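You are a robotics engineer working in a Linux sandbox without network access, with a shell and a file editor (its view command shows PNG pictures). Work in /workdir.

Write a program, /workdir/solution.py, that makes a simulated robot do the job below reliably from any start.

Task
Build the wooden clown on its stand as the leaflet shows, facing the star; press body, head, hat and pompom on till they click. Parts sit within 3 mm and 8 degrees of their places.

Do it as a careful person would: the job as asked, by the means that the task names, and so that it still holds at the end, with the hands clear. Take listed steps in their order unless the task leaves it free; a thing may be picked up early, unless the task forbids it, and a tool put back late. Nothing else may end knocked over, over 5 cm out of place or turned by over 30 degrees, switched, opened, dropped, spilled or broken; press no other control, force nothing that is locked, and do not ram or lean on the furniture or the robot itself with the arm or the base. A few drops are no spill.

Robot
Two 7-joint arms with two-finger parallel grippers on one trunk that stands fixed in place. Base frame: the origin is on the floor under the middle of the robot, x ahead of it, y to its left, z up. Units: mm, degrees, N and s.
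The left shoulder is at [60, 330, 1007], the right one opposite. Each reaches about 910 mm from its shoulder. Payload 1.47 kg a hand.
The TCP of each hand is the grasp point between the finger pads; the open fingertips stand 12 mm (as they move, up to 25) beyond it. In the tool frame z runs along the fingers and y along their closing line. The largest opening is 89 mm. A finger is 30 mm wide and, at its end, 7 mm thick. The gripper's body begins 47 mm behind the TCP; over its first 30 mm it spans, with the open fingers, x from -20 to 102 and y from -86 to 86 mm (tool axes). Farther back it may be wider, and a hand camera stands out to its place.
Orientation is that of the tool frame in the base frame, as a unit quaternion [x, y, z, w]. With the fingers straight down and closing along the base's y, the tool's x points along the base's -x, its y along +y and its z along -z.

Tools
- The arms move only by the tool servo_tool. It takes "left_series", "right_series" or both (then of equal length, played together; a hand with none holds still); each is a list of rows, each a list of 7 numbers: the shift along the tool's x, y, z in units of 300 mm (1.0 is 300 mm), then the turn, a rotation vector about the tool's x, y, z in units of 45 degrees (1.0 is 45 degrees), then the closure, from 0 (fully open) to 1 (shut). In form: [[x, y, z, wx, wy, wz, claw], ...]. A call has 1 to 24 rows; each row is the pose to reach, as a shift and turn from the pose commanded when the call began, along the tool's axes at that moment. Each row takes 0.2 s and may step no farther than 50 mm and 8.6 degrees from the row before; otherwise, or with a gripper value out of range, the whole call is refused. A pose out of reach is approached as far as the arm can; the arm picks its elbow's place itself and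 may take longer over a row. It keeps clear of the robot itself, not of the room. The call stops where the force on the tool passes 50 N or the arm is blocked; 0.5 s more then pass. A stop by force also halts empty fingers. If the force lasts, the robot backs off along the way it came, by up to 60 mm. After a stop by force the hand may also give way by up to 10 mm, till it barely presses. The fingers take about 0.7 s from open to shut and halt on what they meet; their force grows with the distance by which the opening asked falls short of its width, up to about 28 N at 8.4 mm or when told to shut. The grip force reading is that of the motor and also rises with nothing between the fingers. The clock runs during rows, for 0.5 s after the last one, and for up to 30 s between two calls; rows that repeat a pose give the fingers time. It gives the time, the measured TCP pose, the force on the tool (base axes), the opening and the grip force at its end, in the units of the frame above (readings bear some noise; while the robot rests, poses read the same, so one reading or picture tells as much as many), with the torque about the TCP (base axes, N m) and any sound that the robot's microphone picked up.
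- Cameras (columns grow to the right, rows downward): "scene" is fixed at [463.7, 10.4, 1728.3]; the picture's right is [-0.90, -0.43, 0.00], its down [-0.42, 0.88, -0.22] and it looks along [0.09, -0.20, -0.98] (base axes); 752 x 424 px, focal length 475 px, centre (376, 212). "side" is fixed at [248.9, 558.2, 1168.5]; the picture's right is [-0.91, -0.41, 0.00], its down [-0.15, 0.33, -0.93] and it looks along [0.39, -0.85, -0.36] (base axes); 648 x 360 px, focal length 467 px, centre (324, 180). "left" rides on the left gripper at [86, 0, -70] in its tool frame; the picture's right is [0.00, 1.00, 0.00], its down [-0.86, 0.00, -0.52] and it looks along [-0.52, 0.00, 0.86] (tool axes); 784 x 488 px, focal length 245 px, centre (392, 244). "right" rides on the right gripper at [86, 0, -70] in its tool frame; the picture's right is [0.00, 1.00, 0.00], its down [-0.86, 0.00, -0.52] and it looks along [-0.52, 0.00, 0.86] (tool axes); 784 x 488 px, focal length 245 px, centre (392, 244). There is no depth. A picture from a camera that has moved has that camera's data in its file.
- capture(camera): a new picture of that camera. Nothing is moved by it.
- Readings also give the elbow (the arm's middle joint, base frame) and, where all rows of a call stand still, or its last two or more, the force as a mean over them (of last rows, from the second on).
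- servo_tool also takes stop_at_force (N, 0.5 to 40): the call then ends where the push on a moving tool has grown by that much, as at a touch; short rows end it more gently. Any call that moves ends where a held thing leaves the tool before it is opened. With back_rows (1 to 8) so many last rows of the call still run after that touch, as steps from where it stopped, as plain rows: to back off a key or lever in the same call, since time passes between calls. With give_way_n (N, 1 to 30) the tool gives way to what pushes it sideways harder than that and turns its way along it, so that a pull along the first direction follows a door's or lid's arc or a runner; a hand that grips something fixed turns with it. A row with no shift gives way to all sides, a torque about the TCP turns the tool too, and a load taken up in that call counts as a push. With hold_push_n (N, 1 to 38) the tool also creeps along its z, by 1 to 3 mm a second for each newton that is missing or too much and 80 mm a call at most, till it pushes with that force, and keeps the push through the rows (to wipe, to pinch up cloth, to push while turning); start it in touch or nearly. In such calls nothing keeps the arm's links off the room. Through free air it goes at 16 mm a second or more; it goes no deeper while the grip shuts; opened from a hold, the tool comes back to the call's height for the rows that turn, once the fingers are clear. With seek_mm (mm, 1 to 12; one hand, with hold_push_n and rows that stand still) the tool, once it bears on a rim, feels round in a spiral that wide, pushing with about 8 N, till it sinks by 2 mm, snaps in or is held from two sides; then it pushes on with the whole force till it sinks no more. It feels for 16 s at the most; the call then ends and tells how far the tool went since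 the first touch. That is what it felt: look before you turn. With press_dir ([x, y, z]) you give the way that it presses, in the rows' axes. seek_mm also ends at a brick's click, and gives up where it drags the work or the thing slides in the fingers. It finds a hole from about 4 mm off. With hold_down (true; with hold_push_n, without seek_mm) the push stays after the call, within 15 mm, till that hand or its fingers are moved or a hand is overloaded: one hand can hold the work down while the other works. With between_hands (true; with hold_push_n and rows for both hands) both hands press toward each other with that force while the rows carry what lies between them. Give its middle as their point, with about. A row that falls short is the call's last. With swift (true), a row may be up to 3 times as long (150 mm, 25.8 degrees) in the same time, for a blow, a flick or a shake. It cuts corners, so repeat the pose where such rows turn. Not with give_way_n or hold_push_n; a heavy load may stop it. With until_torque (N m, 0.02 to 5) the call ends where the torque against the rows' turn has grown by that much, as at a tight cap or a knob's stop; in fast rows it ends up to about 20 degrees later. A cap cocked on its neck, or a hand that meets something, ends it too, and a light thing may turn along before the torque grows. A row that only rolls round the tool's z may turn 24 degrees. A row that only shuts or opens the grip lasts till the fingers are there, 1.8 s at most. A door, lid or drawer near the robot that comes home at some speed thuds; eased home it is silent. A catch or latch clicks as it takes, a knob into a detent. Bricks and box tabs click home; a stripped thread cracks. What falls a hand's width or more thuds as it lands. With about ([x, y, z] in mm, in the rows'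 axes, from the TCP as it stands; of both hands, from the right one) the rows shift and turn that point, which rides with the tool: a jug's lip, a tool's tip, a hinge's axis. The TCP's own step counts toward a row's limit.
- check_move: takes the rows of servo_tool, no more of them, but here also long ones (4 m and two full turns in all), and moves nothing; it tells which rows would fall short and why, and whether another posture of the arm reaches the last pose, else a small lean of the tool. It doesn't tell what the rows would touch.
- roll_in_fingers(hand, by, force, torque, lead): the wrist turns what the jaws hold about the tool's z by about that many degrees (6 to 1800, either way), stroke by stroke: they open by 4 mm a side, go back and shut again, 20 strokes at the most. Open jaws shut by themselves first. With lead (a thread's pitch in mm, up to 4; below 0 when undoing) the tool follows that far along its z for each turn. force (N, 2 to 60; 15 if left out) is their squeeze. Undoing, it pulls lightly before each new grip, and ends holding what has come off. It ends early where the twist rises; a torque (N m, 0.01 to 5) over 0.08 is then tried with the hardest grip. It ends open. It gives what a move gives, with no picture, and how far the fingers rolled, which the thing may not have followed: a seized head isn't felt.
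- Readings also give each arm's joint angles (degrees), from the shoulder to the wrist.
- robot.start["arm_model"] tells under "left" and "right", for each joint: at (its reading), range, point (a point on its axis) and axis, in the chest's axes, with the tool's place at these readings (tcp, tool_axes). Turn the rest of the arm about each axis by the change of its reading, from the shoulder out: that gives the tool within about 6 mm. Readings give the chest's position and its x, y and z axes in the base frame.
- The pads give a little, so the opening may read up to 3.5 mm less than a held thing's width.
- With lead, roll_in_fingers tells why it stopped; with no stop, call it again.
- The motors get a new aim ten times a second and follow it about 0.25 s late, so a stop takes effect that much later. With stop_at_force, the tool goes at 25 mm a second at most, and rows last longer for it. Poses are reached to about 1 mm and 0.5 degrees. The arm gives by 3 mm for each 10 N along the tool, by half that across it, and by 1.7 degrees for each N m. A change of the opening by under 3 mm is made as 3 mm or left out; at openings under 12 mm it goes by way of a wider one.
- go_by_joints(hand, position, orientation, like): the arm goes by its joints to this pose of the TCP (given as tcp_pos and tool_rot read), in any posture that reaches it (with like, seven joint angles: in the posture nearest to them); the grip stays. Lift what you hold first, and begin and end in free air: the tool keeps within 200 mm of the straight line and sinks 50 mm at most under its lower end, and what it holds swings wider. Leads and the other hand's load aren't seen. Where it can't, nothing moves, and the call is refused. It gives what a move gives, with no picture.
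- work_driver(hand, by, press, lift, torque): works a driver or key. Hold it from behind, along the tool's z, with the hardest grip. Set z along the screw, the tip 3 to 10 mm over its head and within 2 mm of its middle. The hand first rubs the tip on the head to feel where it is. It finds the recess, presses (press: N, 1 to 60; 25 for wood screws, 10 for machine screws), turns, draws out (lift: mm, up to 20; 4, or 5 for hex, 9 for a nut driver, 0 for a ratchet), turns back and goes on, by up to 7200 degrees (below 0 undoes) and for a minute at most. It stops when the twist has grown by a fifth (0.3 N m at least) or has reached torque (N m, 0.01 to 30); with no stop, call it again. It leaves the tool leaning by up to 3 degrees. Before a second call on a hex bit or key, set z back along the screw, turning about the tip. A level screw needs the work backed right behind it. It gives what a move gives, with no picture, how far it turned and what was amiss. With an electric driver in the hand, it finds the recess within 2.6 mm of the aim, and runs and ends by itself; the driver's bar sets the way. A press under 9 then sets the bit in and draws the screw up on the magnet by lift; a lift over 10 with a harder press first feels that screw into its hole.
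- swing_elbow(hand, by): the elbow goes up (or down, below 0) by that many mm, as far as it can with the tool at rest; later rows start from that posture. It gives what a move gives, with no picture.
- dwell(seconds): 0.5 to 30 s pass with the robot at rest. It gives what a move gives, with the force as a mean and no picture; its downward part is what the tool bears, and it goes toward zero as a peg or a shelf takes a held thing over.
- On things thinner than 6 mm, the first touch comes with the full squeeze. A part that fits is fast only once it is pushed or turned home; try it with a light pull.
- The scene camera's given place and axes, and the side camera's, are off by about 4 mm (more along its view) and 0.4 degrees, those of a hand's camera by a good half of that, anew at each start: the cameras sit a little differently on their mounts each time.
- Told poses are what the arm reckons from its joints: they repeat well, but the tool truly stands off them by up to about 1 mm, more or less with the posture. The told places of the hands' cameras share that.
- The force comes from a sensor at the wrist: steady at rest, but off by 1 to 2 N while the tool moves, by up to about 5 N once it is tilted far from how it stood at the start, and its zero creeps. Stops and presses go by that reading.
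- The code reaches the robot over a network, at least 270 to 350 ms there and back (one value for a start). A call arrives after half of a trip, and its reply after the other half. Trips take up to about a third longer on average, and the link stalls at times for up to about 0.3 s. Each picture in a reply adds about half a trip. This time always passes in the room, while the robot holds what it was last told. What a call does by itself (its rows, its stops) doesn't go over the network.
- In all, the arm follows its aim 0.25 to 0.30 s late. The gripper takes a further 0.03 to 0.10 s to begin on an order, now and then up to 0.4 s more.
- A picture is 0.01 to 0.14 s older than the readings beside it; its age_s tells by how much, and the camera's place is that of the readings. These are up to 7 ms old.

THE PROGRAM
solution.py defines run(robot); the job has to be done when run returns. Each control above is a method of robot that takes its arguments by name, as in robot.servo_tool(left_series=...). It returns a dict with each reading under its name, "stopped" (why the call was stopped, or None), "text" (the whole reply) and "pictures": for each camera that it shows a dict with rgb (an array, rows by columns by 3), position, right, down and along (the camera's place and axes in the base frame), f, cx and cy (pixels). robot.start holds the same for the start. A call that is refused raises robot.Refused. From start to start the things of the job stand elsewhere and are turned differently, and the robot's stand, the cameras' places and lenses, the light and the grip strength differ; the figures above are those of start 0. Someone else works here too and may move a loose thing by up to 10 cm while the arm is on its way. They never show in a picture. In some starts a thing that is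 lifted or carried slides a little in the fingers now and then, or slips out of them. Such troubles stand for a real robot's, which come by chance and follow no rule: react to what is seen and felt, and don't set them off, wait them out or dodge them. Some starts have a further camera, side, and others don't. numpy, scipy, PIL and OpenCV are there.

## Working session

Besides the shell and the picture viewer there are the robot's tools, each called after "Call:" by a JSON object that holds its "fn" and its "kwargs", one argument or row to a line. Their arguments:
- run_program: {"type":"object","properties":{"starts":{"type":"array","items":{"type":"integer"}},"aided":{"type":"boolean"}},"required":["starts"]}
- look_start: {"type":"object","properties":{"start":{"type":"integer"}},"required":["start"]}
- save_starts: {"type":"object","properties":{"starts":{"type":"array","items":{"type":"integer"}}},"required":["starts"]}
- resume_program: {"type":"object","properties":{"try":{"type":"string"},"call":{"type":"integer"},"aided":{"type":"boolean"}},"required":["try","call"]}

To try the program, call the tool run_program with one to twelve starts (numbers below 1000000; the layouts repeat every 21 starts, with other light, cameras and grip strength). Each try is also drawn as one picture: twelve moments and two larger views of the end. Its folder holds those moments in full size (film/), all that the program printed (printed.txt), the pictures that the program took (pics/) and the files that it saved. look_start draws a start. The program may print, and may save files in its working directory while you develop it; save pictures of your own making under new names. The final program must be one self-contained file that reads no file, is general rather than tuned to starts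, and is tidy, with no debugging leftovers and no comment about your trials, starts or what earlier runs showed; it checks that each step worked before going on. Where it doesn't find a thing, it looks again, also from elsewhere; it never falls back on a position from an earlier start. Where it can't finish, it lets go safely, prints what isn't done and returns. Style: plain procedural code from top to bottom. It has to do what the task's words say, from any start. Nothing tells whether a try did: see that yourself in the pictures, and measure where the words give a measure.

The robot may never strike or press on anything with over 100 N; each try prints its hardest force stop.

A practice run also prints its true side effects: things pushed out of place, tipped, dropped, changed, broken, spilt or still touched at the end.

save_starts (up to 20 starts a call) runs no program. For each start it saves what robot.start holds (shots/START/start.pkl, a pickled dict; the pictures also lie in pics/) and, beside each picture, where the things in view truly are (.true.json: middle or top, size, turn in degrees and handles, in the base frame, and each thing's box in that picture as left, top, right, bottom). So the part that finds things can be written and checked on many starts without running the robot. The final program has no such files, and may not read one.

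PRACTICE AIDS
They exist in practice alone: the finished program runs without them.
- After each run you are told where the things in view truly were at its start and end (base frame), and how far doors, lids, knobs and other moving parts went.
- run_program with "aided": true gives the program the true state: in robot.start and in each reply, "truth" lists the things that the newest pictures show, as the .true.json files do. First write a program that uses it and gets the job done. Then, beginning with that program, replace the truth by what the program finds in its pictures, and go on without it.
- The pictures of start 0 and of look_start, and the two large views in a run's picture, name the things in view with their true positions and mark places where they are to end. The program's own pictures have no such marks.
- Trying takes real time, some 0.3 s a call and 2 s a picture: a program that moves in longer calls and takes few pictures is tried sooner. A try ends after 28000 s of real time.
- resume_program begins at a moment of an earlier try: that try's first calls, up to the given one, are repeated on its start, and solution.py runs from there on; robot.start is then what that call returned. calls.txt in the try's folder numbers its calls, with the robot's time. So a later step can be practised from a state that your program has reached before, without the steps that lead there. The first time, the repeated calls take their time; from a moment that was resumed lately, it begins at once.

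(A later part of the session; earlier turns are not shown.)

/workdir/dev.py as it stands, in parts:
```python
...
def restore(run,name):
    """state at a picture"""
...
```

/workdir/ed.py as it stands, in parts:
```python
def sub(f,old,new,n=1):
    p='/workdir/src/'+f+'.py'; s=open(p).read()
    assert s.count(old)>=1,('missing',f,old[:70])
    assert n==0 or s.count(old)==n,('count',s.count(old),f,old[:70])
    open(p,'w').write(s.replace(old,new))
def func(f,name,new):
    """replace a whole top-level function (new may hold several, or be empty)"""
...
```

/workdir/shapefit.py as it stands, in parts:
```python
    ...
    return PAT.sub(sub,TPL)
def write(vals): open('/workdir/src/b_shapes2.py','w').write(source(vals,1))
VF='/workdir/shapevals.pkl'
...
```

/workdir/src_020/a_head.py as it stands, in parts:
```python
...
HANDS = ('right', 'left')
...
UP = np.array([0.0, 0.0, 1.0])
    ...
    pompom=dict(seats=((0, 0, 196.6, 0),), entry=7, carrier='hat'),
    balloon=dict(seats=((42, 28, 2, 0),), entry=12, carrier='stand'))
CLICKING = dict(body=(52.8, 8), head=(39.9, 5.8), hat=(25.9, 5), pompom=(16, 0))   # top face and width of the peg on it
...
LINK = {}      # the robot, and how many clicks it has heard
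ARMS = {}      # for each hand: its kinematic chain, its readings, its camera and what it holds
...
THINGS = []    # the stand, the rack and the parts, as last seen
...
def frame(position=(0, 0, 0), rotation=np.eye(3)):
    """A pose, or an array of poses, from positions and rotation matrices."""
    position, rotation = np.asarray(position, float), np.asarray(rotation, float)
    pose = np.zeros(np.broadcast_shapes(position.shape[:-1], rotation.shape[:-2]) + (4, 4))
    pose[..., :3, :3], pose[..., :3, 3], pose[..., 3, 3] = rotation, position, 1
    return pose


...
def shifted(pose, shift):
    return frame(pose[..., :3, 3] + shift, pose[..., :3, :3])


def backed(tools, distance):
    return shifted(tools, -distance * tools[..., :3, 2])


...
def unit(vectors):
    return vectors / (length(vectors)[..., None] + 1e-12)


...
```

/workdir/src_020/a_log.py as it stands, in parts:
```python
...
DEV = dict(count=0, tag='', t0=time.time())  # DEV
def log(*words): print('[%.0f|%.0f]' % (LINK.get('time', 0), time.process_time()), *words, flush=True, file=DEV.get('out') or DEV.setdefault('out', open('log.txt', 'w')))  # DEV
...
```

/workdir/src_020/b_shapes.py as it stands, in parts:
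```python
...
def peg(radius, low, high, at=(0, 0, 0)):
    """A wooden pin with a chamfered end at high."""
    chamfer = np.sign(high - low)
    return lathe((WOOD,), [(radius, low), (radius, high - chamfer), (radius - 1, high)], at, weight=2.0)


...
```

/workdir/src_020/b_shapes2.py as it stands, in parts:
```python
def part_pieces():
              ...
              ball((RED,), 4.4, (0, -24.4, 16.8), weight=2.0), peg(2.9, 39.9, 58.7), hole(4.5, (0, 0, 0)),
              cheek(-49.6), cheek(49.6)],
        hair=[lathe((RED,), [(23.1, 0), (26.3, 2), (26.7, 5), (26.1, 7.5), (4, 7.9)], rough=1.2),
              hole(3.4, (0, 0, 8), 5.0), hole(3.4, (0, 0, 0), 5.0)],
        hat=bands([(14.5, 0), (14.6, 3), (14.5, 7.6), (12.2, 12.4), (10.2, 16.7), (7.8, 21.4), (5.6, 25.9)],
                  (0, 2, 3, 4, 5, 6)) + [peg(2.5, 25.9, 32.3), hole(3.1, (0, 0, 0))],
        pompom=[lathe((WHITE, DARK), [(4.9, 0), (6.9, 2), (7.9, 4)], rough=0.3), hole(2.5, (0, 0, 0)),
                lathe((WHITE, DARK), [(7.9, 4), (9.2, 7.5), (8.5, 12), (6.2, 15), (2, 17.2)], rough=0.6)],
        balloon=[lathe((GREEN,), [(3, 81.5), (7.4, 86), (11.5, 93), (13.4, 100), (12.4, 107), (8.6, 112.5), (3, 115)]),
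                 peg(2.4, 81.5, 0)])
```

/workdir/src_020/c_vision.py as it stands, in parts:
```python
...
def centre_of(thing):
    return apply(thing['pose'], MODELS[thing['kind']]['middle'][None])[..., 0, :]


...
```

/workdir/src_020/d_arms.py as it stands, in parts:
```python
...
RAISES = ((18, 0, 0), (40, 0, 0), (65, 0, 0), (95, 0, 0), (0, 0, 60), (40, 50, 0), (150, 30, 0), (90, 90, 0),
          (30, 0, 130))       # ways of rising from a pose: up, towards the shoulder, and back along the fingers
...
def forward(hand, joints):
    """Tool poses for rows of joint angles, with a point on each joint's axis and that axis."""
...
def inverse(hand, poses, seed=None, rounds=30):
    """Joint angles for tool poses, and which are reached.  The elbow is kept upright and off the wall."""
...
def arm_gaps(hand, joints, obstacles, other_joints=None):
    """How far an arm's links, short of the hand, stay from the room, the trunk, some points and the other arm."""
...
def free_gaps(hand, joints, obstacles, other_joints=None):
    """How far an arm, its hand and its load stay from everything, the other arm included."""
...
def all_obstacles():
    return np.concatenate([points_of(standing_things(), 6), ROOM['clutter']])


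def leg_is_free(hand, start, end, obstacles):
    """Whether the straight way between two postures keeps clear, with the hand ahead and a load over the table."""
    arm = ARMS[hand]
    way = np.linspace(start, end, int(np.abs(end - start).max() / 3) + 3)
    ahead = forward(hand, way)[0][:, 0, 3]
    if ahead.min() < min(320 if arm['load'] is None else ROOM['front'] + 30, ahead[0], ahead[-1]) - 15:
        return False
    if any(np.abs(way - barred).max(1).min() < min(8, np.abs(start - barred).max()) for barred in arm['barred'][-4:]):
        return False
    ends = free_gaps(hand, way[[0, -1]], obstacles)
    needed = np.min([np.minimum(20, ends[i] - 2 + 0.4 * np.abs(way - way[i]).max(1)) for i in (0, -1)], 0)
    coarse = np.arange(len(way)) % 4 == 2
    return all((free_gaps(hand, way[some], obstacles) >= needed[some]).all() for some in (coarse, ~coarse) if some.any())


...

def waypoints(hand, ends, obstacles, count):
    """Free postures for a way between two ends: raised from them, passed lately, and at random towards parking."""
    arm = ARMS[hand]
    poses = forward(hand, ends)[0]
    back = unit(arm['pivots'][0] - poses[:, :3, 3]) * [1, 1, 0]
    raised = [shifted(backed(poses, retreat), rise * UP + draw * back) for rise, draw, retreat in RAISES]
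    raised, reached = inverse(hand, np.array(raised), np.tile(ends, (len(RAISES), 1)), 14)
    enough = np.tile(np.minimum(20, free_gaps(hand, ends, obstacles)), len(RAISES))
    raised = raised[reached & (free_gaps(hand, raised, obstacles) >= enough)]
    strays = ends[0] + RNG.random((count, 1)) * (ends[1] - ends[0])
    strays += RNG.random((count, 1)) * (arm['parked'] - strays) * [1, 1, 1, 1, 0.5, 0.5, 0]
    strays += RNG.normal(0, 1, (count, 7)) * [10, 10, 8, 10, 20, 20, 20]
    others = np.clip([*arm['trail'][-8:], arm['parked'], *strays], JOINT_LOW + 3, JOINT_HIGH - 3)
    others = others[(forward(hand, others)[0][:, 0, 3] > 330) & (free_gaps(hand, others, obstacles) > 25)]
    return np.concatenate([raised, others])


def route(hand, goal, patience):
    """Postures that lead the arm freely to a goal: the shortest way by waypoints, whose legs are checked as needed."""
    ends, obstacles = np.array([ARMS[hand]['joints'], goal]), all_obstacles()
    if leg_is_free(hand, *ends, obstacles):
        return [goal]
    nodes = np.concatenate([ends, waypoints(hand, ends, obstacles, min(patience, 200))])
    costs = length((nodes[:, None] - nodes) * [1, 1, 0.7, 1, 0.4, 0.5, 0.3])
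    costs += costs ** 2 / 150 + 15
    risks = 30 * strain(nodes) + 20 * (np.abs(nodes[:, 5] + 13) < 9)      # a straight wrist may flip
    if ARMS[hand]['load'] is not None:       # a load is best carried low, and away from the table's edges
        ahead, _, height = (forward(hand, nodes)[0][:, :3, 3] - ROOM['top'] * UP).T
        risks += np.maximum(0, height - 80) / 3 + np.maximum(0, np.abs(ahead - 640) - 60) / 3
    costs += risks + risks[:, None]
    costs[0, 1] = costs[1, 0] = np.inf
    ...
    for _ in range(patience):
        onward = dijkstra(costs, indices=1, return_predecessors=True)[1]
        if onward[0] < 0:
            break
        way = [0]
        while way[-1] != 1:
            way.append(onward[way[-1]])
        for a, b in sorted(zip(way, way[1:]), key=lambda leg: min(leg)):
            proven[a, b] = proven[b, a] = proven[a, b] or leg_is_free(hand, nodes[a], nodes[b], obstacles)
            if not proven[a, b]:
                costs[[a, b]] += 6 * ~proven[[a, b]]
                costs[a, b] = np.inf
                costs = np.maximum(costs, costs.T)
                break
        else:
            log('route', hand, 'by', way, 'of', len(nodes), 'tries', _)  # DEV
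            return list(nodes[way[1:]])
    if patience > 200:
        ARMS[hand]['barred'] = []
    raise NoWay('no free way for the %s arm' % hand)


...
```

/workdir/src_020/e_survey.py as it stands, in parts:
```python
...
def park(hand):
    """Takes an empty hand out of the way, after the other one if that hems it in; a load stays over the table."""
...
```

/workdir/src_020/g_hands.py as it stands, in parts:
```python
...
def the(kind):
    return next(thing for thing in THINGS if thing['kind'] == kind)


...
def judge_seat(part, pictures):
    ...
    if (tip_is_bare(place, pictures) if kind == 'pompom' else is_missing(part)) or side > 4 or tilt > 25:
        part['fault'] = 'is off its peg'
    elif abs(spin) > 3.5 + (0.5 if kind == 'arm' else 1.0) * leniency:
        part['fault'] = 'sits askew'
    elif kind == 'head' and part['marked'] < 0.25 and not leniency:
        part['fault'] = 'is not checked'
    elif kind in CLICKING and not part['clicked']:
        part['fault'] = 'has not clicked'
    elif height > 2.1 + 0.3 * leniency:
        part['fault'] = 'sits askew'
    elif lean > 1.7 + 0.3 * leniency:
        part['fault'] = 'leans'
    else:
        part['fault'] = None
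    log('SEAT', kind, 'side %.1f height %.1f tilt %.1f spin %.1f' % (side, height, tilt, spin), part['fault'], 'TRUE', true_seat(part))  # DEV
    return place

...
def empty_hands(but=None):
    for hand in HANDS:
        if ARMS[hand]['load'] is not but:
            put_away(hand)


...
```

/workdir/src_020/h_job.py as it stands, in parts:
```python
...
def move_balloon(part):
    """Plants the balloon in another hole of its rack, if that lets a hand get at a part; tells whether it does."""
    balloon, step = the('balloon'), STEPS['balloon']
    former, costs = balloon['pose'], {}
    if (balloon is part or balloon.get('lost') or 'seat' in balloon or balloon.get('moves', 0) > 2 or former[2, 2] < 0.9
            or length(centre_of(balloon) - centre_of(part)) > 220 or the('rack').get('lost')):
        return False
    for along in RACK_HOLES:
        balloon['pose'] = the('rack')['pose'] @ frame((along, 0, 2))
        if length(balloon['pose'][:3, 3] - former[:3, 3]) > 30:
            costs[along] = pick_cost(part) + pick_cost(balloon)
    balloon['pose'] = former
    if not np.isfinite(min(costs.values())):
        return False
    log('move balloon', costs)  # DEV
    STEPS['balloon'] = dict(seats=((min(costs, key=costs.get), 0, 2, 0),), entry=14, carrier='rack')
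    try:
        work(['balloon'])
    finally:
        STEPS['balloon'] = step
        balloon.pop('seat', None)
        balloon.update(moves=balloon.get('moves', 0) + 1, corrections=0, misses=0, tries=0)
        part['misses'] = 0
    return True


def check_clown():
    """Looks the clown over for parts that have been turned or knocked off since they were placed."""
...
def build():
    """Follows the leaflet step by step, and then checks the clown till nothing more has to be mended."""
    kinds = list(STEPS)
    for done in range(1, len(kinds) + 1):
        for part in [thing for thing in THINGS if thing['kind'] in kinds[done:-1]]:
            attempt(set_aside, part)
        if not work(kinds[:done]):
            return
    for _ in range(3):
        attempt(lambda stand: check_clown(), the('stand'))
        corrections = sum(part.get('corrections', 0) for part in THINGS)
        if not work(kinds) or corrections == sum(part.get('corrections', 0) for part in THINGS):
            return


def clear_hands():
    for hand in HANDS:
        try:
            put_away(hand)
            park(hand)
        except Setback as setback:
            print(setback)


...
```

```bash
cd /workdir; grep -h "SEAT arm" runs/0{18,19,20}*/log.txt | grep askew | sed -E 's/size \[[^]]*\] //; s/  +/ /g' | cut -c1-150; echo; grep -h "SEAT shoe" runs/0{18,19,20}*/log.txt | grep -v None | sed -E 's/size \[[^]]*\] //; s/  +/ /g' | cut -c1-150; grep -h "SEAT balloon" runs/020*/log.txt | sed -E 's/  +/ /g' | cut -c1-170 | head -20
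```

```text
[1829|276] SEAT arm side 0.5 height 0.7 tilt 7.0 spin -12.9 sits askew TRUE [ 37.2 -4.7 100. ] tilt 7 yaw -13
[1858|280] SEAT arm side 0.2 height 2.7 tilt 7.5 spin -13.0 sits askew TRUE [ 37.2 -4.7 100. ] tilt 7 yaw -13
[2090|285] SEAT arm side 0.6 height 0.4 tilt 3.5 spin -4.6 sits askew TRUE [-37.1 1.2 100. ] tilt 6 yaw 175
[2124|289] SEAT arm side 0.6 height 1.2 tilt 4.2 spin -5.3 sits askew TRUE [-37.1 1.2 100. ] tilt 6 yaw 175
[1621|285] SEAT arm side 1.9 height 1.6 tilt 7.4 spin 13.7 sits askew TRUE [-37.8 -4. 99. ] tilt 7 yaw -166
[1621|285] SEAT arm side 1.5 height 2.3 tilt 5.8 spin -11.1 sits askew TRUE [ 37.2 -3.1 100. ] tilt 6 yaw -11
[1656|290] SEAT arm side 1.9 height 1.7 tilt 5.5 spin 13.9 sits askew TRUE [-37.8 -4. 99. ] tilt 7 yaw -166
[1730|300] SEAT arm side 1.2 height 0.5 tilt 5.3 spin -10.2 sits askew TRUE [ 37.2 -3.7 100. ] tilt 6 yaw -11
[1737|274] SEAT arm side 0.6 height 0.4 tilt 3.2 spin 5.1 sits askew TRUE [-38.1 -1.1 100. ] tilt 6 yaw -176
[1615|267] SEAT arm side 1.5 height 1.7 tilt 3.1 spin 5.0 sits askew TRUE [-37.4 -1. 100. ] tilt 6 yaw -178
[1615|268] SEAT arm side 0.8 height 2.6 tilt 5.4 spin -0.5 sits askew TRUE [ 37.9 -1. 100. ] tilt 6 yaw 0
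[893|140] SEAT arm side 1.2 height -1.0 tilt 1.6 spin 3.9 sits askew TRUE [-37.3 -0.2 100. ] tilt 6 yaw -177
[1079|216] SEAT arm side 0.7 height -0.1 tilt 2.7 spin 3.9 sits askew TRUE [ 37.8 0.8 100. ] tilt 6 yaw 3
[1104|218] SEAT arm side 0.5 height 0.2 tilt 4.3 spin 3.9 sits askew TRUE [ 37.8 0.8 100. ] tilt 6 yaw 3
[1804|294] SEAT arm side 1.1 height 2.4 tilt 5.0 spin 1.7 sits askew TRUE [ 38. 1.3 100. ] tilt 6 yaw 1
[1865|301] SEAT arm side 1.3 height 2.8 tilt 5.5 spin 2.0 sits askew TRUE [ 38. 1.3 100. ] tilt 6 yaw 1
[1930|309] SEAT arm side 1.3 height 2.1 tilt 6.2 spin 15.7 sits askew TRUE [ 37.1 5.4 100. ] tilt 7 yaw 16
[2026|322] SEAT arm side 2.4 height 0.2 tilt 2.7 spin 5.2 sits askew TRUE [-37. -0.4 100. ] tilt 6 yaw -178
[2016|354] SEAT arm side 0.3 height 1.3 tilt 5.5 spin 4.9 sits askew TRUE [ 37.9 2.3 100. ] tilt 6 yaw 5
[2036|357] SEAT arm side 0.5 height 1.0 tilt 4.7 spin 5.3 sits askew TRUE [ 37.9 2.3 100. ] tilt 6 yaw 5
[2134|371] SEAT arm side 1.2 height 2.6 tilt 3.8 spin -1.5 sits askew TRUE [ 38.1 0.3 100. ] tilt 5 yaw -1
[2157|374] SEAT arm side 1.2 height 2.9 tilt 4.7 spin -1.1 sits askew TRUE [ 38.1 0.3 100. ] tilt 5 yaw -1
[1915|331] SEAT arm side 0.3 height 0.9 tilt 5.4 spin 5.5 sits askew TRUE [ 37.1 1.5 100. ] tilt 6 yaw 5
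[1937|333] SEAT arm side 0.2 height 2.3 tilt 5.7 spin 5.2 sits askew TRUE [ 37.1 1.5 100. ] tilt 6 yaw 5
[2118|367] SEAT arm side 0.9 height 3.0 tilt 7.2 spin -11.6 sits askew TRUE [ 36.9 -4.3 100. ] tilt 7 yaw -12
[2118|367] SEAT arm side 0.1 height 2.3 tilt 4.5 spin -5.0 sits askew TRUE [-38. 1.3 100. ] tilt 6 yaw 176
[2145|370] SEAT arm side 0.5 height 2.9 tilt 6.2 spin -12.0 sits askew TRUE [ 36.9 -4.3 100. ] tilt 7 yaw -12

[231|51] SEAT shoe side 0.0 height -0.1 tilt 0.1 spin 0.3 is off its peg TRUE [ -26. -159.2 7. ] tilt 0 yaw 65
[361|64] SEAT shoe side 0.4 height 0.3 tilt 0.1 spin 1.4 is off its peg TRUE [ -26. -159.2 7. ] tilt 0 yaw 65
[1804|294] SEAT shoe side 0.5 height -0.0 tilt 1.8 spin -5.9 sits askew TRUE [14.8 -9.3 20. ] tilt 0 yaw -5
[1825|297] SEAT shoe side 0.5 height -0.3 tilt 0.8 spin -4.6 sits askew TRUE [14.8 -9.3 20. ] tilt 0 yaw -5
[2026|321] SEAT shoe side 0.4 height -0.1 tilt 0.1 spin -5.1 sits askew TRUE [ 14.8 -10.3 20. ] tilt 0 yaw -5
[1756|288] SEAT balloon side 0.2 height 1.0 tilt 0.2 spin 0.0 None TRUE [41.5 28.3 60. ] size [27.0, 27.0, 115.0] tilt 0 yaw 71
[1804|293] SEAT balloon side 1.8 height 0.9 tilt 0.9 spin 0.0 None TRUE [41.5 28.3 60. ] size [27.0, 27.0, 115.0] tilt 0 yaw 71
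[2026|320] SEAT balloon side 1.5 height 4.0 tilt 3.4 spin 0.0 sits askew TRUE [46.6 32.2 60. ] size [27.0, 27.0, 115.0] tilt 7 yaw 73
[2088|329] SEAT balloon side 0.8 height 1.1 tilt 6.6 spin 0.0 None TRUE [46.6 32.2 60. ] size [27.0, 27.0, 115.0] tilt 7 yaw 73
[1652|282] SEAT balloon side 0.6 height 1.0 tilt 3.6 spin 0.0 None TRUE [45. 28.6 60. ] size [27.0, 27.0, 115.0] tilt 4 yaw -121
[1712|287] SEAT balloon side 0.7 height 1.0 tilt 3.8 spin 0.0 None TRUE [45. 28.6 60. ] size [27.0, 27.0, 115.0] tilt 4 yaw -121
[1965|347] SEAT balloon side 0.4 height 0.8 tilt 4.9 spin 0.0 None TRUE [39.3 32.6 60. ] size [27.0, 27.0, 115.0] tilt 5 yaw 109
[2016|352] SEAT balloon side 0.3 height 0.9 tilt 4.9 spin 0.0 None TRUE [39.3 32.6 60. ] size [27.0, 27.0, 115.0] tilt 5 yaw 109
[2134|370] SEAT balloon side 0.5 height 1.1 tilt 6.2 spin 0.0 None TRUE [38.3 32.5 60. ] size [27.0, 27.0, 115.0] tilt 6 yaw 108
[2247|387] SEAT balloon side 0.5 height 1.2 tilt 6.5 spin 0.0 None TRUE [37.7 33.1 60. ] size [27.0, 27.0, 115.0] tilt 7 yaw 106
[1871|325] SEAT balloon side 0.8 height 1.0 tilt 4.0 spin 0.0 None TRUE [42.3 24.3 60. ] size [27.0, 27.0, 115.0] tilt 4 yaw -90
[1915|329] SEAT balloon side 1.5 height 0.4 tilt 3.9 spin 0.0 None TRUE [42.3 24.3 60. ] size [27.0, 27.0, 115.0] tilt 4 yaw -90
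[2038|346] SEAT balloon side 0.6 height 0.5 tilt 4.0 spin 0.0 None TRUE [43.3 24.5 60. ] size [27.0, 27.0, 115.0] tilt 4 yaw -90
[2054|359] SEAT balloon side 0.9 height 2.2 tilt 4.3 spin 0.0 sits askew TRUE [40.9 24.6 60. ] size [27.0, 27.0, 115.0] tilt 4 yaw 120
[2079|360] SEAT balloon side 0.4 height 1.6 tilt 4.4 spin 0.0 None TRUE [40.9 24.6 60. ] size [27.0, 27.0, 115.0] tilt 4 yaw 120
[2118|365] SEAT balloon side 0.5 height 1.1 tilt 4.2 spin 0.0 None TRUE [40.9 24.6 60. ] size [27.0, 27.0, 115.0] tilt 4 yaw 120
[2260|386] SEAT balloon side 0.8 height 1.0 tilt 4.3 spin 0.0 None TRUE [40.9 24.6 60. ] size [27.0, 27.0, 115.0] tilt 4 yaw 120
[1555|264] SEAT balloon side 1.8 height 1.1 tilt 4.3 spin 0.0 None TRUE [45.6 28. 60. ] size [27.0, 27.0, 115.0] tilt 4 yaw 149
[1600|269] SEAT balloon side 0.6 height 0.7 tilt 3.9 spin 0.0 None TRUE [45.6 28. 60. ] size [27.0, 27.0, 115.0] tilt 4 yaw 149
[1642|289] SEAT balloon side 1.0 height 1.0 tilt 5.8 spin 0.0 None TRUE [39. 32. 60.] size [27.0, 27.0, 115.0] tilt 6 yaw 76
```

```bash
cd /workdir; grep -c EXCEPTION runs/0{17,18,19,20}*/log.txt | grep -v ':0'; ./lg 020_start57 0 | tail -42 | cut -c1-140
```

```text
[1456|261] pressed F [ 1.9 0.3 11.1] moved [ 1.4 0.7 -7.3] asked [ -1.5 -1.4 -19.8] CLICK
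[1462|262] SEAT head side 0.1 height -0.6 tilt 3.8 spin -0.2 None TRUE [ 0.4 -4. 151. ] tilt 4 yaw 0
[1462|263] == hair pick right tilt 45 
[1492|264] == hair mount right tilt 45 
[1541|269] SEAT hair side 0.4 height -0.0 tilt 0.5 spin 0.0 None TRUE [ 1.2 -1.9 165. ] tilt 3 yaw -149
[1541|270] == hat pick right tilt 30 
[1569|273] == hat mount right tilt 30 
[1607|279] HEARD snap
[1607|279] pressed F [-1.1 -0.1 5.1] moved [-0.4 0.5 -1.6] asked [ 0. -0.1 -4.4] CLICK
[1612|279] SEAT hat side 1.6 height -0.0 tilt 1.8 spin 0.0 None TRUE [ 2.1 -0.8 186. ] tilt 2 yaw 141
[1642|285] == pompom pick right tilt 45 
[1670|286] == pompom mount right tilt 45 
[1672|288] SETBACK no free way for the right arm
[1672|288] == pompom mount right tilt 45 
[1672|290] SETBACK no free way for the right arm
[1672|290] == pompom mount right tilt 45 
[1672|292] SETBACK no free way for the right arm
[1672|319] == pompom set down right tilt 45 
[1672|321] SETBACK no free way for the right arm
[1672|345] == pompom set down right tilt 45 
[1672|347] SETBACK no free way for the right arm
[1672|371] == pompom set down right tilt 45 
[1672|373] SETBACK no free way for the right arm
[1744|380] found again pompom [ 602.7 -184.6 746.7] score 1.72 <err [ 0.7 0.4 -0.1] tilt 0/0 yaw 0>
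[1765|386] == pompom pick right tilt 30 
[1785|386] == pompom mount right tilt 30 
[1826|390] HEARD snap
[1826|390] pressed F [-0.6 0.2 4.2] moved [ 0.8 0.2 -1.7] asked [-0. 0.1 -4.4] CLICK
[1831|391] SEAT pompom side 0.8 height 0.0 tilt 0.1 spin 0.0 leans TRUE [ 3.2 -1.7 203. ] tilt 2 yaw -31
[1855|393] SEAT pompom side 0.1 height -0.5 tilt 0.2 spin 0.0 leans TRUE [ 3.2 -1.7 203. ] tilt 2 yaw -31
[1897|399] SEAT pompom side 0.2 height -0.6 tilt 0.2 spin 0.0 None TRUE [ 1. 0.1 203. ] tilt 1 yaw -32
[1897|415] == balloon pick right tilt 41 
[1933|415] == balloon mount right tilt 45 
[1976|419] SEAT balloon side 0.4 height 1.2 tilt 1.2 spin 0.0 None TRUE [41.7 27.7 60. ] tilt 1 yaw 152
[1998|422] SEAT pompom side 0.1 height -0.8 tilt 0.0 spin 0.0 None TRUE [ 1. 0.1 203. ] tilt 1 yaw -32
[2024|424] SEAT balloon side 0.8 height 1.2 tilt 0.9 spin 0.0 None TRUE [41.7 27.7 60. ] tilt 1 yaw 152
[2024|425] SEAT head side 0.2 height -1.0 tilt 0.2 spin -0.3 is off its peg TRUE [ 0.3 -3. 151. ] tilt 1 yaw 0
[2024|425] SEAT shoe side 0.2 height -0.0 tilt 0.8 spin -1.0 None TRUE [-15.2 -9.4 20. ] tilt 0 yaw -1
[2024|425] SEAT shoe side 0.4 height 0.1 tilt 0.4 spin -0.1 None TRUE [14.9 -9.7 20. ] tilt 0 yaw -1
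[2024|426] SEAT arm side 0.7 height 0.8 tilt 5.0 spin -0.7 None TRUE [-37.2 0.8 100. ] tilt 6 yaw 179
[2024|427] SEAT arm side 1.8 height -0.0 tilt 0.9 spin 3.1 None TRUE [ 38.2 -0.7 100. ] tilt 6 yaw -1
[2056|430] SEAT head side 0.4 height -0.7 tilt 0.4 spin -0.4 None TRUE [ 0.3 -3. 151. ] tilt 1 yaw 0
```

```bash
cd /workdir; for r in runs/0{18,19,20}_*; do echo -n "$(basename $r) t=$(tail -1 $r/log.txt | cut -d'|' -f1 | tr -d '[') : "; grep SETBACK $r/log.txt | sed -E 's/.*SETBACK //' | sort | uniq -c | sed -E 's/^ +//' | tr '\n' ';'; echo; done
```

```text
018_start24 t=1938 : 1 the head has slid in the fingers;
018_start28 t=2231 : 4 the arm has slid in the fingers;1 the arm missed its peg;1 the arm slipped out of the right hand;1 the balloon missed its peg;1 the head has slid in the fingers;
018_start31 t=1414 : 1 the arm has slid in the fingers;1 the head is not seen in the right hand;24 the right arm does not reach;1 the right hand got no hold of the arm;
018_start34 t=1846 : 1 the arm has slid in the fingers;1 the left hand got no hold of the shoe;1 the shoe is not where it was;
018_start35 t=593 : 3 the frill is nowhere to be seen;
018_start37 t=791 : 1 no hand gets at the shoe;1 the shoe is not where it was;3 the shoe is nowhere to be seen;1 the shoe slipped out of the right hand;
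018_start39 t=1962 : 5 the arm has slid in the fingers;1 the arm missed its peg;1 the left hand got no hold of the arm;
018_start41 t=1658 : 
019_start42 t=1776 : 1 the balloon missed its peg;1 the pompom is not where it was;2 the ruff missed its peg;1 the stand is not where it was;
019_start43 t=1670 : 1 the head has slid in the fingers;
019_start44 t=309 : 25 no free way for the left arm;1 the left arm was stopped on its way;1 the shoe slipped out of the right hand;
019_start46 t=1654 : 
019_start47 t=1974 : 2 the arm has slid in the fingers;1 the hair is not where it was;1 the left hand got no hold of the arm;1 the right hand got no hold of the shoe;
019_start48 t=1844 : 1 the hair slipped out of the right hand;1 the shoe slipped out of the right hand;
019_start50 t=1707 : 
019_start51 t=1705 : 1 the shoe is not where it was;
019_start53 t=1757 : 
019_start54 t=1628 : 
020_start31 t=2094 : 1 no hand gets at the shoe in its place;1 the arm has slid in the fingers;1 the arm missed its peg;1 the bead is not where it was;1 the left hand got no hold of the arm;
020_start35 t=1720 : 1 the body has slid in the fingers;
020_start37 t=2253 : 1 the body has slid in the fingers;2 the body slipped out of the right hand;1 the head slipped out of the right hand;1 the right hand got no hold of the arm;1 the ruff slipped out of the right hand;
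020_start44 t=2044 : 1 the arm has slid in the fingers;1 the shoe has slid in the fingers;1 the stand is not where it was;
020_start45 t=2267 : 5 the arm has slid in the fingers;1 the head has slid in the fingers;
020_start49 t=1606 : 
020_start52 t=1693 : 1 no free way for the right arm;1 the arm has slid in the fingers;1 the arm missed its peg;
020_start57 t=2062 : 6 no free way for the right arm;
020_start59 t=1892 : 
020_start61 t=1984 : 1 the arm has slid in the fingers;1 the body is not where it was;1 the right hand got no hold of the frill;
```

```bash
cd /workdir; cat dev.py; ./lg 020_start57 2 1640 1712 | cut -c1-200 | head -50
```

```text
import sys,glob,json,pickle,time,os
for m in sorted(glob.glob('/workdir/src/*.py')): exec(compile(open(m).read(),m,'exec'))
from PIL import Image
DEV['out']=sys.stdout
np.set_printoptions(precision=2,suppress=True,linewidth=220)
KIND={'doll stand':'stand','clown shoe':'shoe','ankle frill':'frill','striped leg bead':'bead','clown body':'body','clown arm':'arm','neck ruff':'ruff','clown head':'head','yarn hair ring':'hair','clown hat':'hat','pompom':'pompom','wooden balloon':'balloon'}
build_models(); build_colour_table(); ROOM['top']=740.
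def sheet(ims,cols,out='/tmp/a.png'):
    h,w=ims[0].shape[:2]
    W=np.zeros((h*((len(ims)+cols-1)//cols),w*cols,3),np.uint8)
    for k,i in enumerate(ims): W[(k//cols)*h:(k//cols+1)*h,(k%cols)*w:(k%cols+1)*w]=i
    Image.fromarray(W).save(out)
def show(pic,things,around=(),half=None,size=360,ctr=None,label=''):
    P=centre_of(things[0]) if ctr is None else ctr
    half=half or MODELS[things[0]['kind']]['radius']*1.25+3
    uv,d=project(pic,P); r=half*pic['f']/d; k=size/2/r
    A=np.array([[1/k,0,uv[0]-r-.5+.5/k],[0,1/k,uv[1]-r-.5+.5/k]])
    im=np.clip(cv2.warpAffine(pic['rgb']*[1.05,1.15,1.2],A,(size,size),flags=cv2.INTER_CUBIC|cv2.WARP_INVERSE_MAP),0,255).astype(np.uint8)
    for t in things:
        line=outline(pic,MODELS[t['kind']]['pieces'],t['pose'],bodies_in(pic,[o for o in [*things,*around] if o is not t]))
        if line is None: continue
        off,fitn=find_edges(pic,line,2)
        for p,n,o,f in zip(line['pixels'],line['normals'],off*line['coarse'],fitn):
            a=(p-uv+r)*k; b=(p+n*o-uv+r)*k
            cv2.circle(im,(int(a[0]),int(a[1])),1,(255,0,255),-1)
            if f>0.12: cv2.line(im,(int(a[0]),int(a[1])),(int(b[0]),int(b[1])),(0,255,0),1)
    if label: cv2.putText(im,label,(3,14),0,0.45,(0,0,0),3); cv2.putText(im,label,(3,14),0,0.45,(255,255,255),1)
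    return im
def classes(pic):
    pal=np.array([(90,120,140),(255,255,255),(20,20,20),(255,0,0),(0,60,255),(255,255,0),(200,130,60),(0,220,100)],float)
    P=MODELS['colours'][pic['index']]
    im=P@pal+(1-P.sum(2,keepdims=True))*[255,0,255]
    im[~pic['clear']]*=0.6
    return im.clip(0,255).astype(np.uint8)
def oldpic(f,h='right',corr=None,table=None):
    c=json.load(open(f.replace('.png','.json')))
    T=frame(c['position'],Rotation.from_matrix(np.array([c['right'],c['down'],c['along']]).T).as_matrix())
    hands=[]
    for k in HANDS:
        tool=T@invert(CAMERA_MOUNT) if k==h else frame(c[k+'_tcp_pos'],Rotation.from_quat(c[k+'_tool_rot']).as_matrix())
        hands.append((hand_pieces(c[k+'_width'])[:10 if k==h else 99],tool))
    p=dict(raw=np.array(Image.open(f).convert('RGB')),pose=T if corr is None else T@corr,f=c['f'],centre=np.array([c['cx'],c['cy']],float),hand=h,hands=hands,doubt=0.4,truth=c.get('truth',[]),name=f)
    develop(p,table_colour([p]) if table is None else table)
    return p
def loadpic(f,table=None):
    s=pickle.load(open(f.replace('.png','.pkl'),'rb'))
    p=dict(raw=np.array(Image.open(f.replace('.pkl','.png')).convert('RGB')),told=s['told'],pose=s['pose'],f=s['f'],centre=s['centre'],hand=s['hand'],doubt=0.4,truth=s['truth'],name=f,state=s,
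      hands=[(hand_pieces(s['arms'][h]['opening'])[:10 if h==s['hand'] else None],s['arms'][h]['pose']) for h in HANDS])
    if table is None: table=s['arms'][s['hand']]['table']
    if table is not None: develop(p,table)
    return p
def loadsurvey(run,cal=True):
    n=int(run.split('start')[-1])%21
    load_arms(pickle.load(open(f'/workdir/shots/{n%20}/start.pkl','rb')))
    ps=[loadpic(f) for f in sorted(glob.glob(f'/workdir/runs/{run}/p0*.png'))[:12]]
    ROOM.update(top=740.0, front=490.0, wall=-480.0, leaflet=([0],[845.0]), clutter=np.zeros((0, 3)))
    for h in HANDS: ARMS[h]['table']=table_colour([p for p in ps if p['hand']==h])
    for p in ps: develop(p,ARMS[p['hand']]['table'])
    for h in HANDS: ARMS[h]['mount']=np.eye(4)
    for p in ps: p['pose']=p['told']
    if cal:
        fit(ps,[],[],reaches=(16,10,6,3,2),calibrate=True)
        measure_room(ps)
    truth={}
    for p in ps:
        for t in p['truth'] or []: truth[(t['name'],tuple(t['centre']))]=t
    return ps,[dict(t,kind=KIND[t['name']]) for t in truth.values() if t['name'] in KIND]
RUNS=['007_start2','007_start13','008_start7','008_start8','008_start10','008_start11','008_start14']
def mvec(h): return np.r_[ARMS[h]['mount'][:3,3],to_vector(ARMS[h]['mount'][:3,:3])]
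def truepose(t,sign=1):
    R=turn('ZX',t['yaw'],sign*t['tilt']); k=t['kind']
    return frame(np.array(t['centre'])-R@MODELS[k]['box'],R)
def load12(run,pat):
    ps=[]
    for f in sorted(glob.glob(f'/workdir/runs/{run}_start12/{pat}.png')):
        p=oldpic(f,table=TABLE12); p['told']=p['pose']; p['pose']=p['told']@ARMS['right']['mount']
        p['truth']=[dict(t,kind=KIND[t['name']]) for t in p['truth'] if t['name'] in KIND]
        ps.append(p)
    return ps
def init12():
    global TABLE12
    load_arms(pickle.load(open('/workdir/shots/12/start.pkl','rb')))
    TABLE12=table_colour([oldpic(f) for f in glob.glob('/workdir/runs/004_start12/*_0.png')])
    ps=load12('004','*_0')[:8]
    fit(ps,[],[],reaches=(16,10,6,3,2),calibrate=True)
def loadclose(run):
    """survey + close pictures, things from truth; returns list of scenes (pictures, thing, around)"""
    ps,tr=loadsurvey(run)
    things=[dict(kind=t['kind'],pose=truepose(t),truth=t) for t in tr]
    for f in sorted(glob.glob(f'/workdir/runs/{run}/p0*.png'))[12:]:
        p=loadpic(f); p['pose']=p['told']@ARMS[p['hand']]['mount']; ps.append(p)
    for t in things:
        t['pics']=[p for p in ps if any(x['name']==t['truth']['name'] and x['centre']==t['truth']['centre'] for x in p['truth']) and within(p,project(p,centre_of(t))[0],10) and project(p,centre_of(t))[1]<230]
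        t['pics'].sort(key=lambda p:(p['state']['tag']!=t['kind'],project(p,centre_of(t))[1]))
    return ps,things
def boxc(t): return apply(t['pose'],MODELS[t['kind']]['box'][None])[0]
def restore(run,name):
    """state at a picture"""
    n=int(run.split('start')[-1])%21
    load_arms(pickle.load(open(f'/workdir/shots/{n%20}/start.pkl','rb')))
    s=pickle.load(open(f'/workdir/runs/{run}/{name}.pkl','rb'))
    ROOM.update(s['room'],clutter=np.zeros((0,3))); THINGS[:]=[dict(t) for t in s['things']]
    for h in HANDS:
        ARMS[h].update({k:v for k,v in s['arms'][h].items() if v is not None}); ARMS[h]['parked']=inverse(h,PARKING[h])[0][0]
        ARMS[h]['load']=None if s['loads'][h] is None else THINGS[s['loads'][h]]
        ARMS[h].setdefault('width',ARMS[h]['opening'])
    DEV['truth']=s['truth']
    return s
def pics(run,*ns): return [loadpic(f'/workdir/runs/{run}/p{n:03d}.png') for n in ns]
def restore_room(run,name):
    s=restore(run,name); ROOM.update(pickle.load(open(f'/workdir/rooms/{run}.pkl','rb'))['room']); return s
def room_map(scale=1.6,extra=()):
    im=np.full((int(480*scale),int(1000*scale),3),255,np.uint8)
    def px(p): return np.c_[(400-p[:,1])*scale,(920-p[:,0])*scale].astype(int)
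    def dots(p,c):
        for (u,v),cc in zip(px(p),np.broadcast_to(c,(len(p),3))): cv2.circle(im,(u,v),2,tuple(map(int,cc)),-1)
    c=ROOM['clutter']; c=c[np.argsort(c[:,2])]; dots(c,np.c_[np.clip((c[:,2]-740)*2.2,0,255),0*c[:,2]+120,255-np.clip((c[:,2]-740)*2.2,0,255)])
    dots(points_of(known_things()),(0,0,0))
    ys=np.arange(-600,400,2.); dots(np.c_[np.interp(ys,*ROOM['leaflet']),ys],(0,200,0))
    for p,c in extra: dots(p,c)
    return im
[1640|282] hop left [669.4 53.1 824.8] q [21. 43. 2. 82. 8. 49. 22.] dq [ 0. -0. -0. 0. -0. -0. 0.] None
[1642|282] watch left no. 0 cost 6.0 range 153 slope 8 azimuth -169
[1642|282] picture p221 left hat mount
[1642|283] settle pompom tilt 175 support 0.78 score 1.55 -> ['-1 0.75 1.50']
[1642|283] settle pompom tilt 163 support 0.77 score 1.55 -> ['-1 0.77 1.52']
[1642|283] candidate pompom [728.3 66. 749. ] tilt 146 score 1.52 support 0.74
[1642|283] candidate pompom [728.6 66.9 749.1] tilt 180 score 1.50 support 0.75
[1642|283] candidate pompom [728.4 66.2 748.7] tilt 146 score 1.54 support 0.76
[1642|283] candidate pompom [728.6 66.9 749.1] tilt 180 score 1.52 support 0.77
[1642|284] settle pompom tilt 0 support 0.86 score 1.56 -> ['1 0.86 1.56']
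[1642|284] inspected pompom score 1.56 <err [-0.7 0.8 -0.1] tilt 0/0 yaw 0>
[1642|285] plan pompom right total 2.5 first 1.3 grips 192 16
[1642|285] == pompom pick right tilt 45 width 17.0
[1649|285] hop left [ 420. 380. 1080.] q [ -9. -39. -1. 139. 3. 60. -11.] dq [ 1. -0. -1. 0. -0. -0. 0.] None
[1652|285] glide right [ 400.1 -330.2 1090. ] err [0. 0. 0.] F [-0.1 0.2 0.5] w 24.8 
[1652|285] route right by [0, np.int32(87), np.int32(121), np.int32(1)] of 131 tries 9
[1654|285] hop right [ 537.2 -292.1 1026.5] q [ -0. -17. 3. 135. 12. 37. -8.] dq [-0. -0. 0. 0. -0. -0. 0.] None
[1656|285] hop right [494.5 105.2 934. ] q [ 41. 13. 4. 119. -5. 17. 33.] dq [-1. -0. 1. -0. 0. 0. -0.] None
[1658|285] hop right [680.2 59.8 812.6] q [ 55. 49. -26. 98. -2. -6. 31.] dq [-0. -0. 0. -0. -2. 0. 1.] None
[1660|285] glide right [690.6 55.5 801.4] err [-0.3 -0.1 0. ] F [-0.1 0. 0.4] w 24.8 
[1660|285] picture p222 right pompom pick
[1660|285] still there? pompom support 0.89 of 42 moved [ 1.5 -0.3 0. ] [-0. 0. -0.1] <err [ 0.7 0.5 -0.1] tilt 0/0 yaw 0>
[1662|285] glide right [699.9 59.7 792.5] err [-0.6 2. -0.4] F [-0.3 0.1 0.1] w 24.8 
[1665|285] glide right [722.3 65. 770.5] err [-0.5 0.6 0.9] F [-0.1 0.1 0. ] w 24.8 
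[1666|285] glide right [722. 64.3 770.4] err [-0.3 -0.7 -1.1] F [-0.3 0.3 -0.1] w 24.8 
[1668|285] glide right [722.6 64. 771. ] err [ 0.6 -0.3 0.6] F [-0.2 0. 0. ] w 16.8 
[1668|285] gripped pompom opening 16.8 of 17.0
[1670|285] glide right [722.5 63.9 805.7] err [-0.1 -0.1 -0.3] F [ 0.1 -0.2 0.2] w 16.8 
[1670|286] picture p223 right pompom pick
[1670|286] rival score 1.00 support 0.67 against 1.04 0.72 <err [ 0. 0.3 -3. ] tilt 0/1 yaw 0>
[1670|286] rival score 1.04 support 0.71 against 1.04 0.72 <err [0.2 0.4 0.2] tilt 0/1 yaw 0>
[1670|286] hold pompom 1 support 0.72 of 38 score 1.04 shift [ 0.2 -0. -0. ] turn [ 0. -0. -0.] <err [ 0.1 0.3 -0.7] tilt 0/1 yaw 0> 
[1670|286] == pompom mount right tilt 45 width 17.0
[1672|286] glide right [716.1 59.8 805.5] err [-0.1 0.2 -0.5] F [-0.1 0.1 0.2] w 16.8 
[1672|288] SETBACK no free way for the right arm
[1672|288] plan pompom right total 1.1 first 0.0 grips 193 1
[1672|288] == pompom mount right tilt 45 width 17.0
[1672|290] SETBACK no free way for the right arm
[1672|290] plan pompom right total 1.1 first 0.0 grips 193 1
[1672|290] == pompom mount right tilt 45 width 17.0
[1672|292] SETBACK no free way for the right arm
[1672|319] plan pompom right total 9.4 first 0.0 grips 193 103
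[1672|319] == pompom set down right tilt 45 width 17.0
[1672|321] SETBACK no free way for the right arm
[1672|345] plan pompom right total 9.4 first 0.0 grips 193 96
[1672|345] == pompom set down right tilt 45 width 17.0
[1672|347] SETBACK no free way for the right arm
[1672|371] plan pompom right total 9.4 first 0.0 grips 193 93
[1672|371] == pompom set down right tilt 45 width 17.0
[1672|373] SETBACK no free way for the right arm
```

```bash
cd /workdir; cat mkroom.py; ./lg 020_start57 2 1672 1730 | cut -c1-200 | tail -32 | head -20; cat > e.py <<'E'
from dev import *
s=restore('020_start57','p223')
a=ARMS['right']; print(a['joints'], a['pose'][:3,3], [(t['kind'],centre_of(t).round()) for t in THINGS if t['kind'] in('stand','balloon','rack','pompom')])
ob=all_obstacles()
j=inverse('right',frame((716.1,59.8,805.5),a['pose'][:3,:3]),a['joints'],14)[0][0]; a['joints']=j
print(j,free_gaps('right',j[None],ob), arm_gaps('right',j[None],ob))
poses=forward('right',j)[0]; back = unit(a['pivots'][0] - poses[:, :3, 3]) * [1, 1, 0]
for rise,draw,retreat in RAISES:
    q,r=inverse('right',shifted(backed(poses, retreat), rise * UP + draw * back),j,14)
    print(rise,draw,retreat,r,q.round(),free_gaps('right',q,ob),leg_is_free('right',j,q[0],ob))
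E
./py e.py
```

```text
from dev import *
DEV['out']=open('/dev/null','w')
os.makedirs('rooms',exist_ok=True)
for run in sys.argv[1:]:
    THINGS.clear()
    ps,tr=loadsurvey(run,cal=False)
    for p in ps: p['doubt']=0.4
    t=time.time(); study(ps)
    pickle.dump(dict(room=dict(ROOM),things=[dict(t) for t in THINGS],mounts={h:ARMS[h]['mount'] for h in HANDS},tables={h:ARMS[h]['table'] for h in HANDS},truth=tr),open(f'rooms/{run}.pkl','wb'))
    print(run,'%.0f s'%(time.time()-t),ROOM['front'],ROOM['wall'],ROOM['leaflet'][1].min(),len(ROOM['clutter']),len(known_things()),flush=True)
[1672|286] glide right [716.1 59.8 805.5] err [-0.1 0.2 -0.5] F [-0.1 0.1 0.2] w 16.8 
[1672|288] SETBACK no free way for the right arm
[1672|288] plan pompom right total 1.1 first 0.0 grips 193 1
[1672|288] == pompom mount right tilt 45 width 17.0
[1672|290] SETBACK no free way for the right arm
[1672|290] plan pompom right total 1.1 first 0.0 grips 193 1
[1672|290] == pompom mount right tilt 45 width 17.0
[1672|292] SETBACK no free way for the right arm
[1672|319] plan pompom right total 9.4 first 0.0 grips 193 103
[1672|319] == pompom set down right tilt 45 width 17.0
[1672|321] SETBACK no free way for the right arm
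[1672|345] plan pompom right total 9.4 first 0.0 grips 193 96
[1672|345] == pompom set down right tilt 45 width 17.0
[1672|347] SETBACK no free way for the right arm
[1672|371] plan pompom right total 9.4 first 0.0 grips 193 93
[1672|371] == pompom set down right tilt 45 width 17.0
[1672|373] SETBACK no free way for the right arm
[1704|373] glide right [715.9 60. 840.7] err [-0.2 0.2 0.2] F [ 0. -0.1 -0.1] w 16.8 
[1707|374] glide right [712.8 51.9 853.4] err [-0.3 -0.8 -1.2] F [-0.4 -0.1 0.1] w 16.8 
[1707|376] route right by [0, np.int32(91), np.int32(133), np.int32(1)] of 142 tries 94
[ 47.6  55.1 -21.5  86.4  -4.6  -1.7  29.6] [722.88  64.11 806.25] [('rack', array([640., 121., 748.])), ('stand', array([681., -84., 750.])), ('balloon', array([726., 116., 824.])), ('pompom', array([730.,  66., 782.]))]
[ 48.1   53.84 -21.7   88.9   -4.7   -2.71  29.6 ] [20.] [64.75]
18 0 0 [ True] [[ 48.  51. -22.  90.  -5.  -1.  29.]] [15.16] True
40 0 0 [ True] [[ 48.  49. -21.  90.  -5.   1.  28.]] [15.02] True
65 0 0 [ True] [[ 48.  46. -21.  91.  -6.   3.  28.]] [18.35] False
95 0 0 [ True] [[ 48.  43. -21.  90.  -6.   6.  27.]] [25.79] False
0 0 60 [ True] [[ 55.  43. -26. 102.  -5.  -4.  30.]] [21.99] False
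40 50 0 [ True] [[ 54.  42. -26. 104.  -6.  -6.  29.]] [20.11] False
150 30 0 [ True] [[ 51.  32. -23.  98.  -7.   9.  26.]] [40.] False
90 90 0 [ True] [[ 60.  31. -32. 115.  -7.  -4.  29.]] [31.96] False
30 0 130 [ True] [[ 67.  28. -36. 114.  -8.   1.  31.]] [40.] False
```

```bash
cd /workdir; cat > e.py <<'E'
from ed import *
sub('b_shapes2',"[(3, 81.5), (7.4, 86), (11.5, 93), (13.4, 100), (12.4, 107), (8.6, 112.5), (3, 115)]),\n                 peg(2.4, 81.5, 0)])",
 "[(3, 82), (7.4, 86.6), (11.5, 93.6), (13.4, 100.6), (12.4, 107.6), (8.6, 113), (3, 115.4)]),\n                 peg(2.4, 82, 0)])")
sub('a_head',"((42, 28, 2, 0),), entry=12,","((42, 28, 2.4, 0),), entry=11.6,")
sub('h_job',"frame((along, 0, 2))","frame((along, 0, 2.4))")
sub('h_job',"0, 2, 0),), entry=14,","0, 2.4, 0),), entry=13.6,")
sub('g_hands',"elif height > 2.1 + 0.3 * leniency:","elif height > (2.8 if kind in ('arm', 'balloon') else 2.1) + 0.3 * leniency:")
sub('d_arms',"def leg_is_free(hand, start, end, obstacles):","def leg_is_free(hand, start, end, obstacles, room):")
sub('d_arms',"np.minimum(20, ends[i] - 2","np.minimum(room, ends[i] - 2")
sub('d_arms',"def waypoints(hand, ends, obstacles, count):","def waypoints(hand, ends, obstacles, room, count):")
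sub('d_arms',"np.minimum(20, free_gaps(hand, ends, obstacles))","np.minimum(room, free_gaps(hand, ends, obstacles))")
sub('d_arms',"def route(hand, goal, patience):","def route(hand, goal, patience, room=20):")
sub('d_arms',"leg_is_free(hand, *ends, obstacles):","leg_is_free(hand, *ends, obstacles, room):")
sub('d_arms',"waypoints(hand, ends, obstacles, min(patience, 200))","waypoints(hand, ends, obstacles, room, min(patience, 200))")
sub('d_arms',"leg_is_free(hand, nodes[a], nodes[b], obstacles)","leg_is_free(hand, nodes[a], nodes[b], obstacles, room)")
sub('d_arms',"""    if patience > 200:
        ARMS[hand]['barred'] = []
""","""    if patience > 200 and room > 12:
        return route(hand, goal, patience, 12)
    if patience > 200:
        ARMS[hand]['barred'] = []
""")
func('h_job','attempt','''
def attempt(action, *things):
    """Does something and tells whether it worked; a setback is told, and counted against the things concerned."""
    try:
        action(*things)
    except (Setback, LINK['robot'].Refused, LookupError, ValueError) as setback:
        log('SETBACK', setback)  # DEV
        DEV['setbacks'] = DEV.get('setbacks', 0) + 1  # DEV
        if not isinstance(setback, Setback): import traceback; log('EXCEPTION', traceback.format_exc())  # DEV
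        print(setback)
        for thing in things:
            thing['setbacks'] = thing.get('setbacks', 0) + 1
        return False
    return True
''')
sub('h_job',"attempt(lambda stand: check_clown(), the('stand'))","attempt(check_clown)")
func('h_job','clear_hands','''
def clear_hands():
    """Lays down whatever the hands still hold, and parks them."""
    empty_hands()
    for hand in HANDS:
        park(hand)
''')
E
./py e.py; sed -n '/^def run/,$p' src/h_job.py; grep -n "def \|^[A-Z_]* = " src/c_vision.py src/c_vision2.py | cut -c1-170
```

```text
def run(robot):
    LINK['robot'] = robot
    build_models()
    build_colour_table()
    load_arms(robot.start)
    try:
        survey(robot.start)
        build()
    except Setback as setback:
        print(setback)
    clear_hands()
    left = [thing for thing in THINGS if thing['kind'] in STEPS and ('seat' not in thing or thing['fault'])]
    for part in left:
        print('not done: the %s %s' % (part['kind'], part['fault'] if 'seat' in part else 'is not mounted'))
    print('the clown is built' if THINGS and not left else 'the clown is not finished')
src/c_vision.py:3:CAMERA_MOUNT = frame((85.6, 0, -70.4), turn('YZ', -31, 90))
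src/c_vision.py:4:MOUNT_DOUBT = np.repeat([2.5, 0.2], 3)
src/c_vision.py:5:PLACE_DOUBT = 0.3      # how far a hand may be off its told place, from one posture to the next
src/c_vision.py:6:ARM_DOUBT = 0.8        # and how far the whole arm may be
src/c_vision.py:7:FINGER_EDGES = np.array([[(-12, 44.45, 11), (12, 44.45, 11)], [(-14.2, 44.5, -20), (-14.2, 44.5, 8)],
src/c_vision.py:9:OWN_BODY_ROW = 412     # below this row a hand camera sees its own gripper
src/c_vision.py:10:COLOUR_LINES = {       # ends of a line in (log red/green, log blue/green) relative to the table, and its width
src/c_vision.py:17:def build_colour_table():
src/c_vision.py:35:def colour_index(rgb):
src/c_vision.py:40:def project(picture, points):
src/c_vision.py:47:def rays(picture, pixels):
src/c_vision.py:53:def within(picture, pixels, border=1):
src/c_vision.py:58:def index_at(picture, points):
src/c_vision.py:66:def table_colour(pictures):
src/c_vision.py:79:def develop(picture, table):
src/c_vision.py:86:def uncovered(picture, bodies):
src/c_vision.py:99:def first_hits(origin, directions, bodies):
src/c_vision.py:121:def outline(picture, pieces, pose, others, spacing=2.0):
src/c_vision.py:167:def find_edges(picture, line, reach):
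src/c_vision.py:190:def bodies_in(picture, things):
src/c_vision.py:194:def finger_outline(picture):
src/c_vision.py:208:def edge_slopes(picture, line):
src/c_vision.py:217:def fit(pictures, things, leeways, around=(), reaches=(6, 4, 3, 2, 2), anchor=None, calibrate=False):
src/c_vision.py:292:def centre_of(thing):
src/c_vision.py:296:def nudged(kind, poses, steps):
src/c_vision2.py:3:SEARCH_ORDER = ('rack', 'stand', 'balloon', 'body', 'head', 'ruff', 'hair', 'hat', 'shoe', 'shoe', 'arm', 'arm',
src/c_vision2.py:5:SURE = dict(rack=1.3, stand=1.1, balloon=1.4, body=1.35, head=1.3, ruff=1.35, hair=1.45, hat=1.1, shoe=1.45, arm=1.35,
src/c_vision2.py:7:LYING = ('body', 'head', 'arm')
src/c_vision2.py:8:SLABS = ('stand', 'rack')
src/c_vision2.py:9:MAIN_COLOURS = dict(rack=[WOOD], stand=[DARK], balloon=[GREEN], body=[BLUE], head=[WHITE], ruff=[WHITE], hair=[RED],
src/c_vision2.py:13:def likeness(pictures, kind, poses):
src/c_vision2.py:38:def ground(points):
src/c_vision2.py:49:def set_on_table(kind, rotations, middles, lifts=0.0, anywhere=False):
src/c_vision2.py:58:def view_past(picture, things, anywhere):
src/c_vision2.py:71:def likely_spots(pictures, kind, height, near, reach, anywhere):
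src/c_vision2.py:89:def scatter(kind, spot, rests, count):
src/c_vision2.py:95:def anneal(pictures, kind, spot, rests, anywhere):
src/c_vision2.py:115:def clearance(thing):
src/c_vision2.py:121:def leeway_at_rest(thing):
src/c_vision2.py:127:def spin_to_marks(pictures, thing, around):
src/c_vision2.py:158:def turn_to_tufts(pictures, thing, around, margin):
src/c_vision2.py:193:def refine(pictures, thing, around, reaches=(6, 4, 3, 2, 2), anchor=None, leeway=None):
src/c_vision2.py:202:def best_spin(pictures, thing, around, rests):
src/c_vision2.py:221:def settle(pictures, thing, around):
src/c_vision2.py:238:def look_for(pictures, kind, around, near=np.zeros(3), reach=np.inf, anywhere=False, seeds=5):
```

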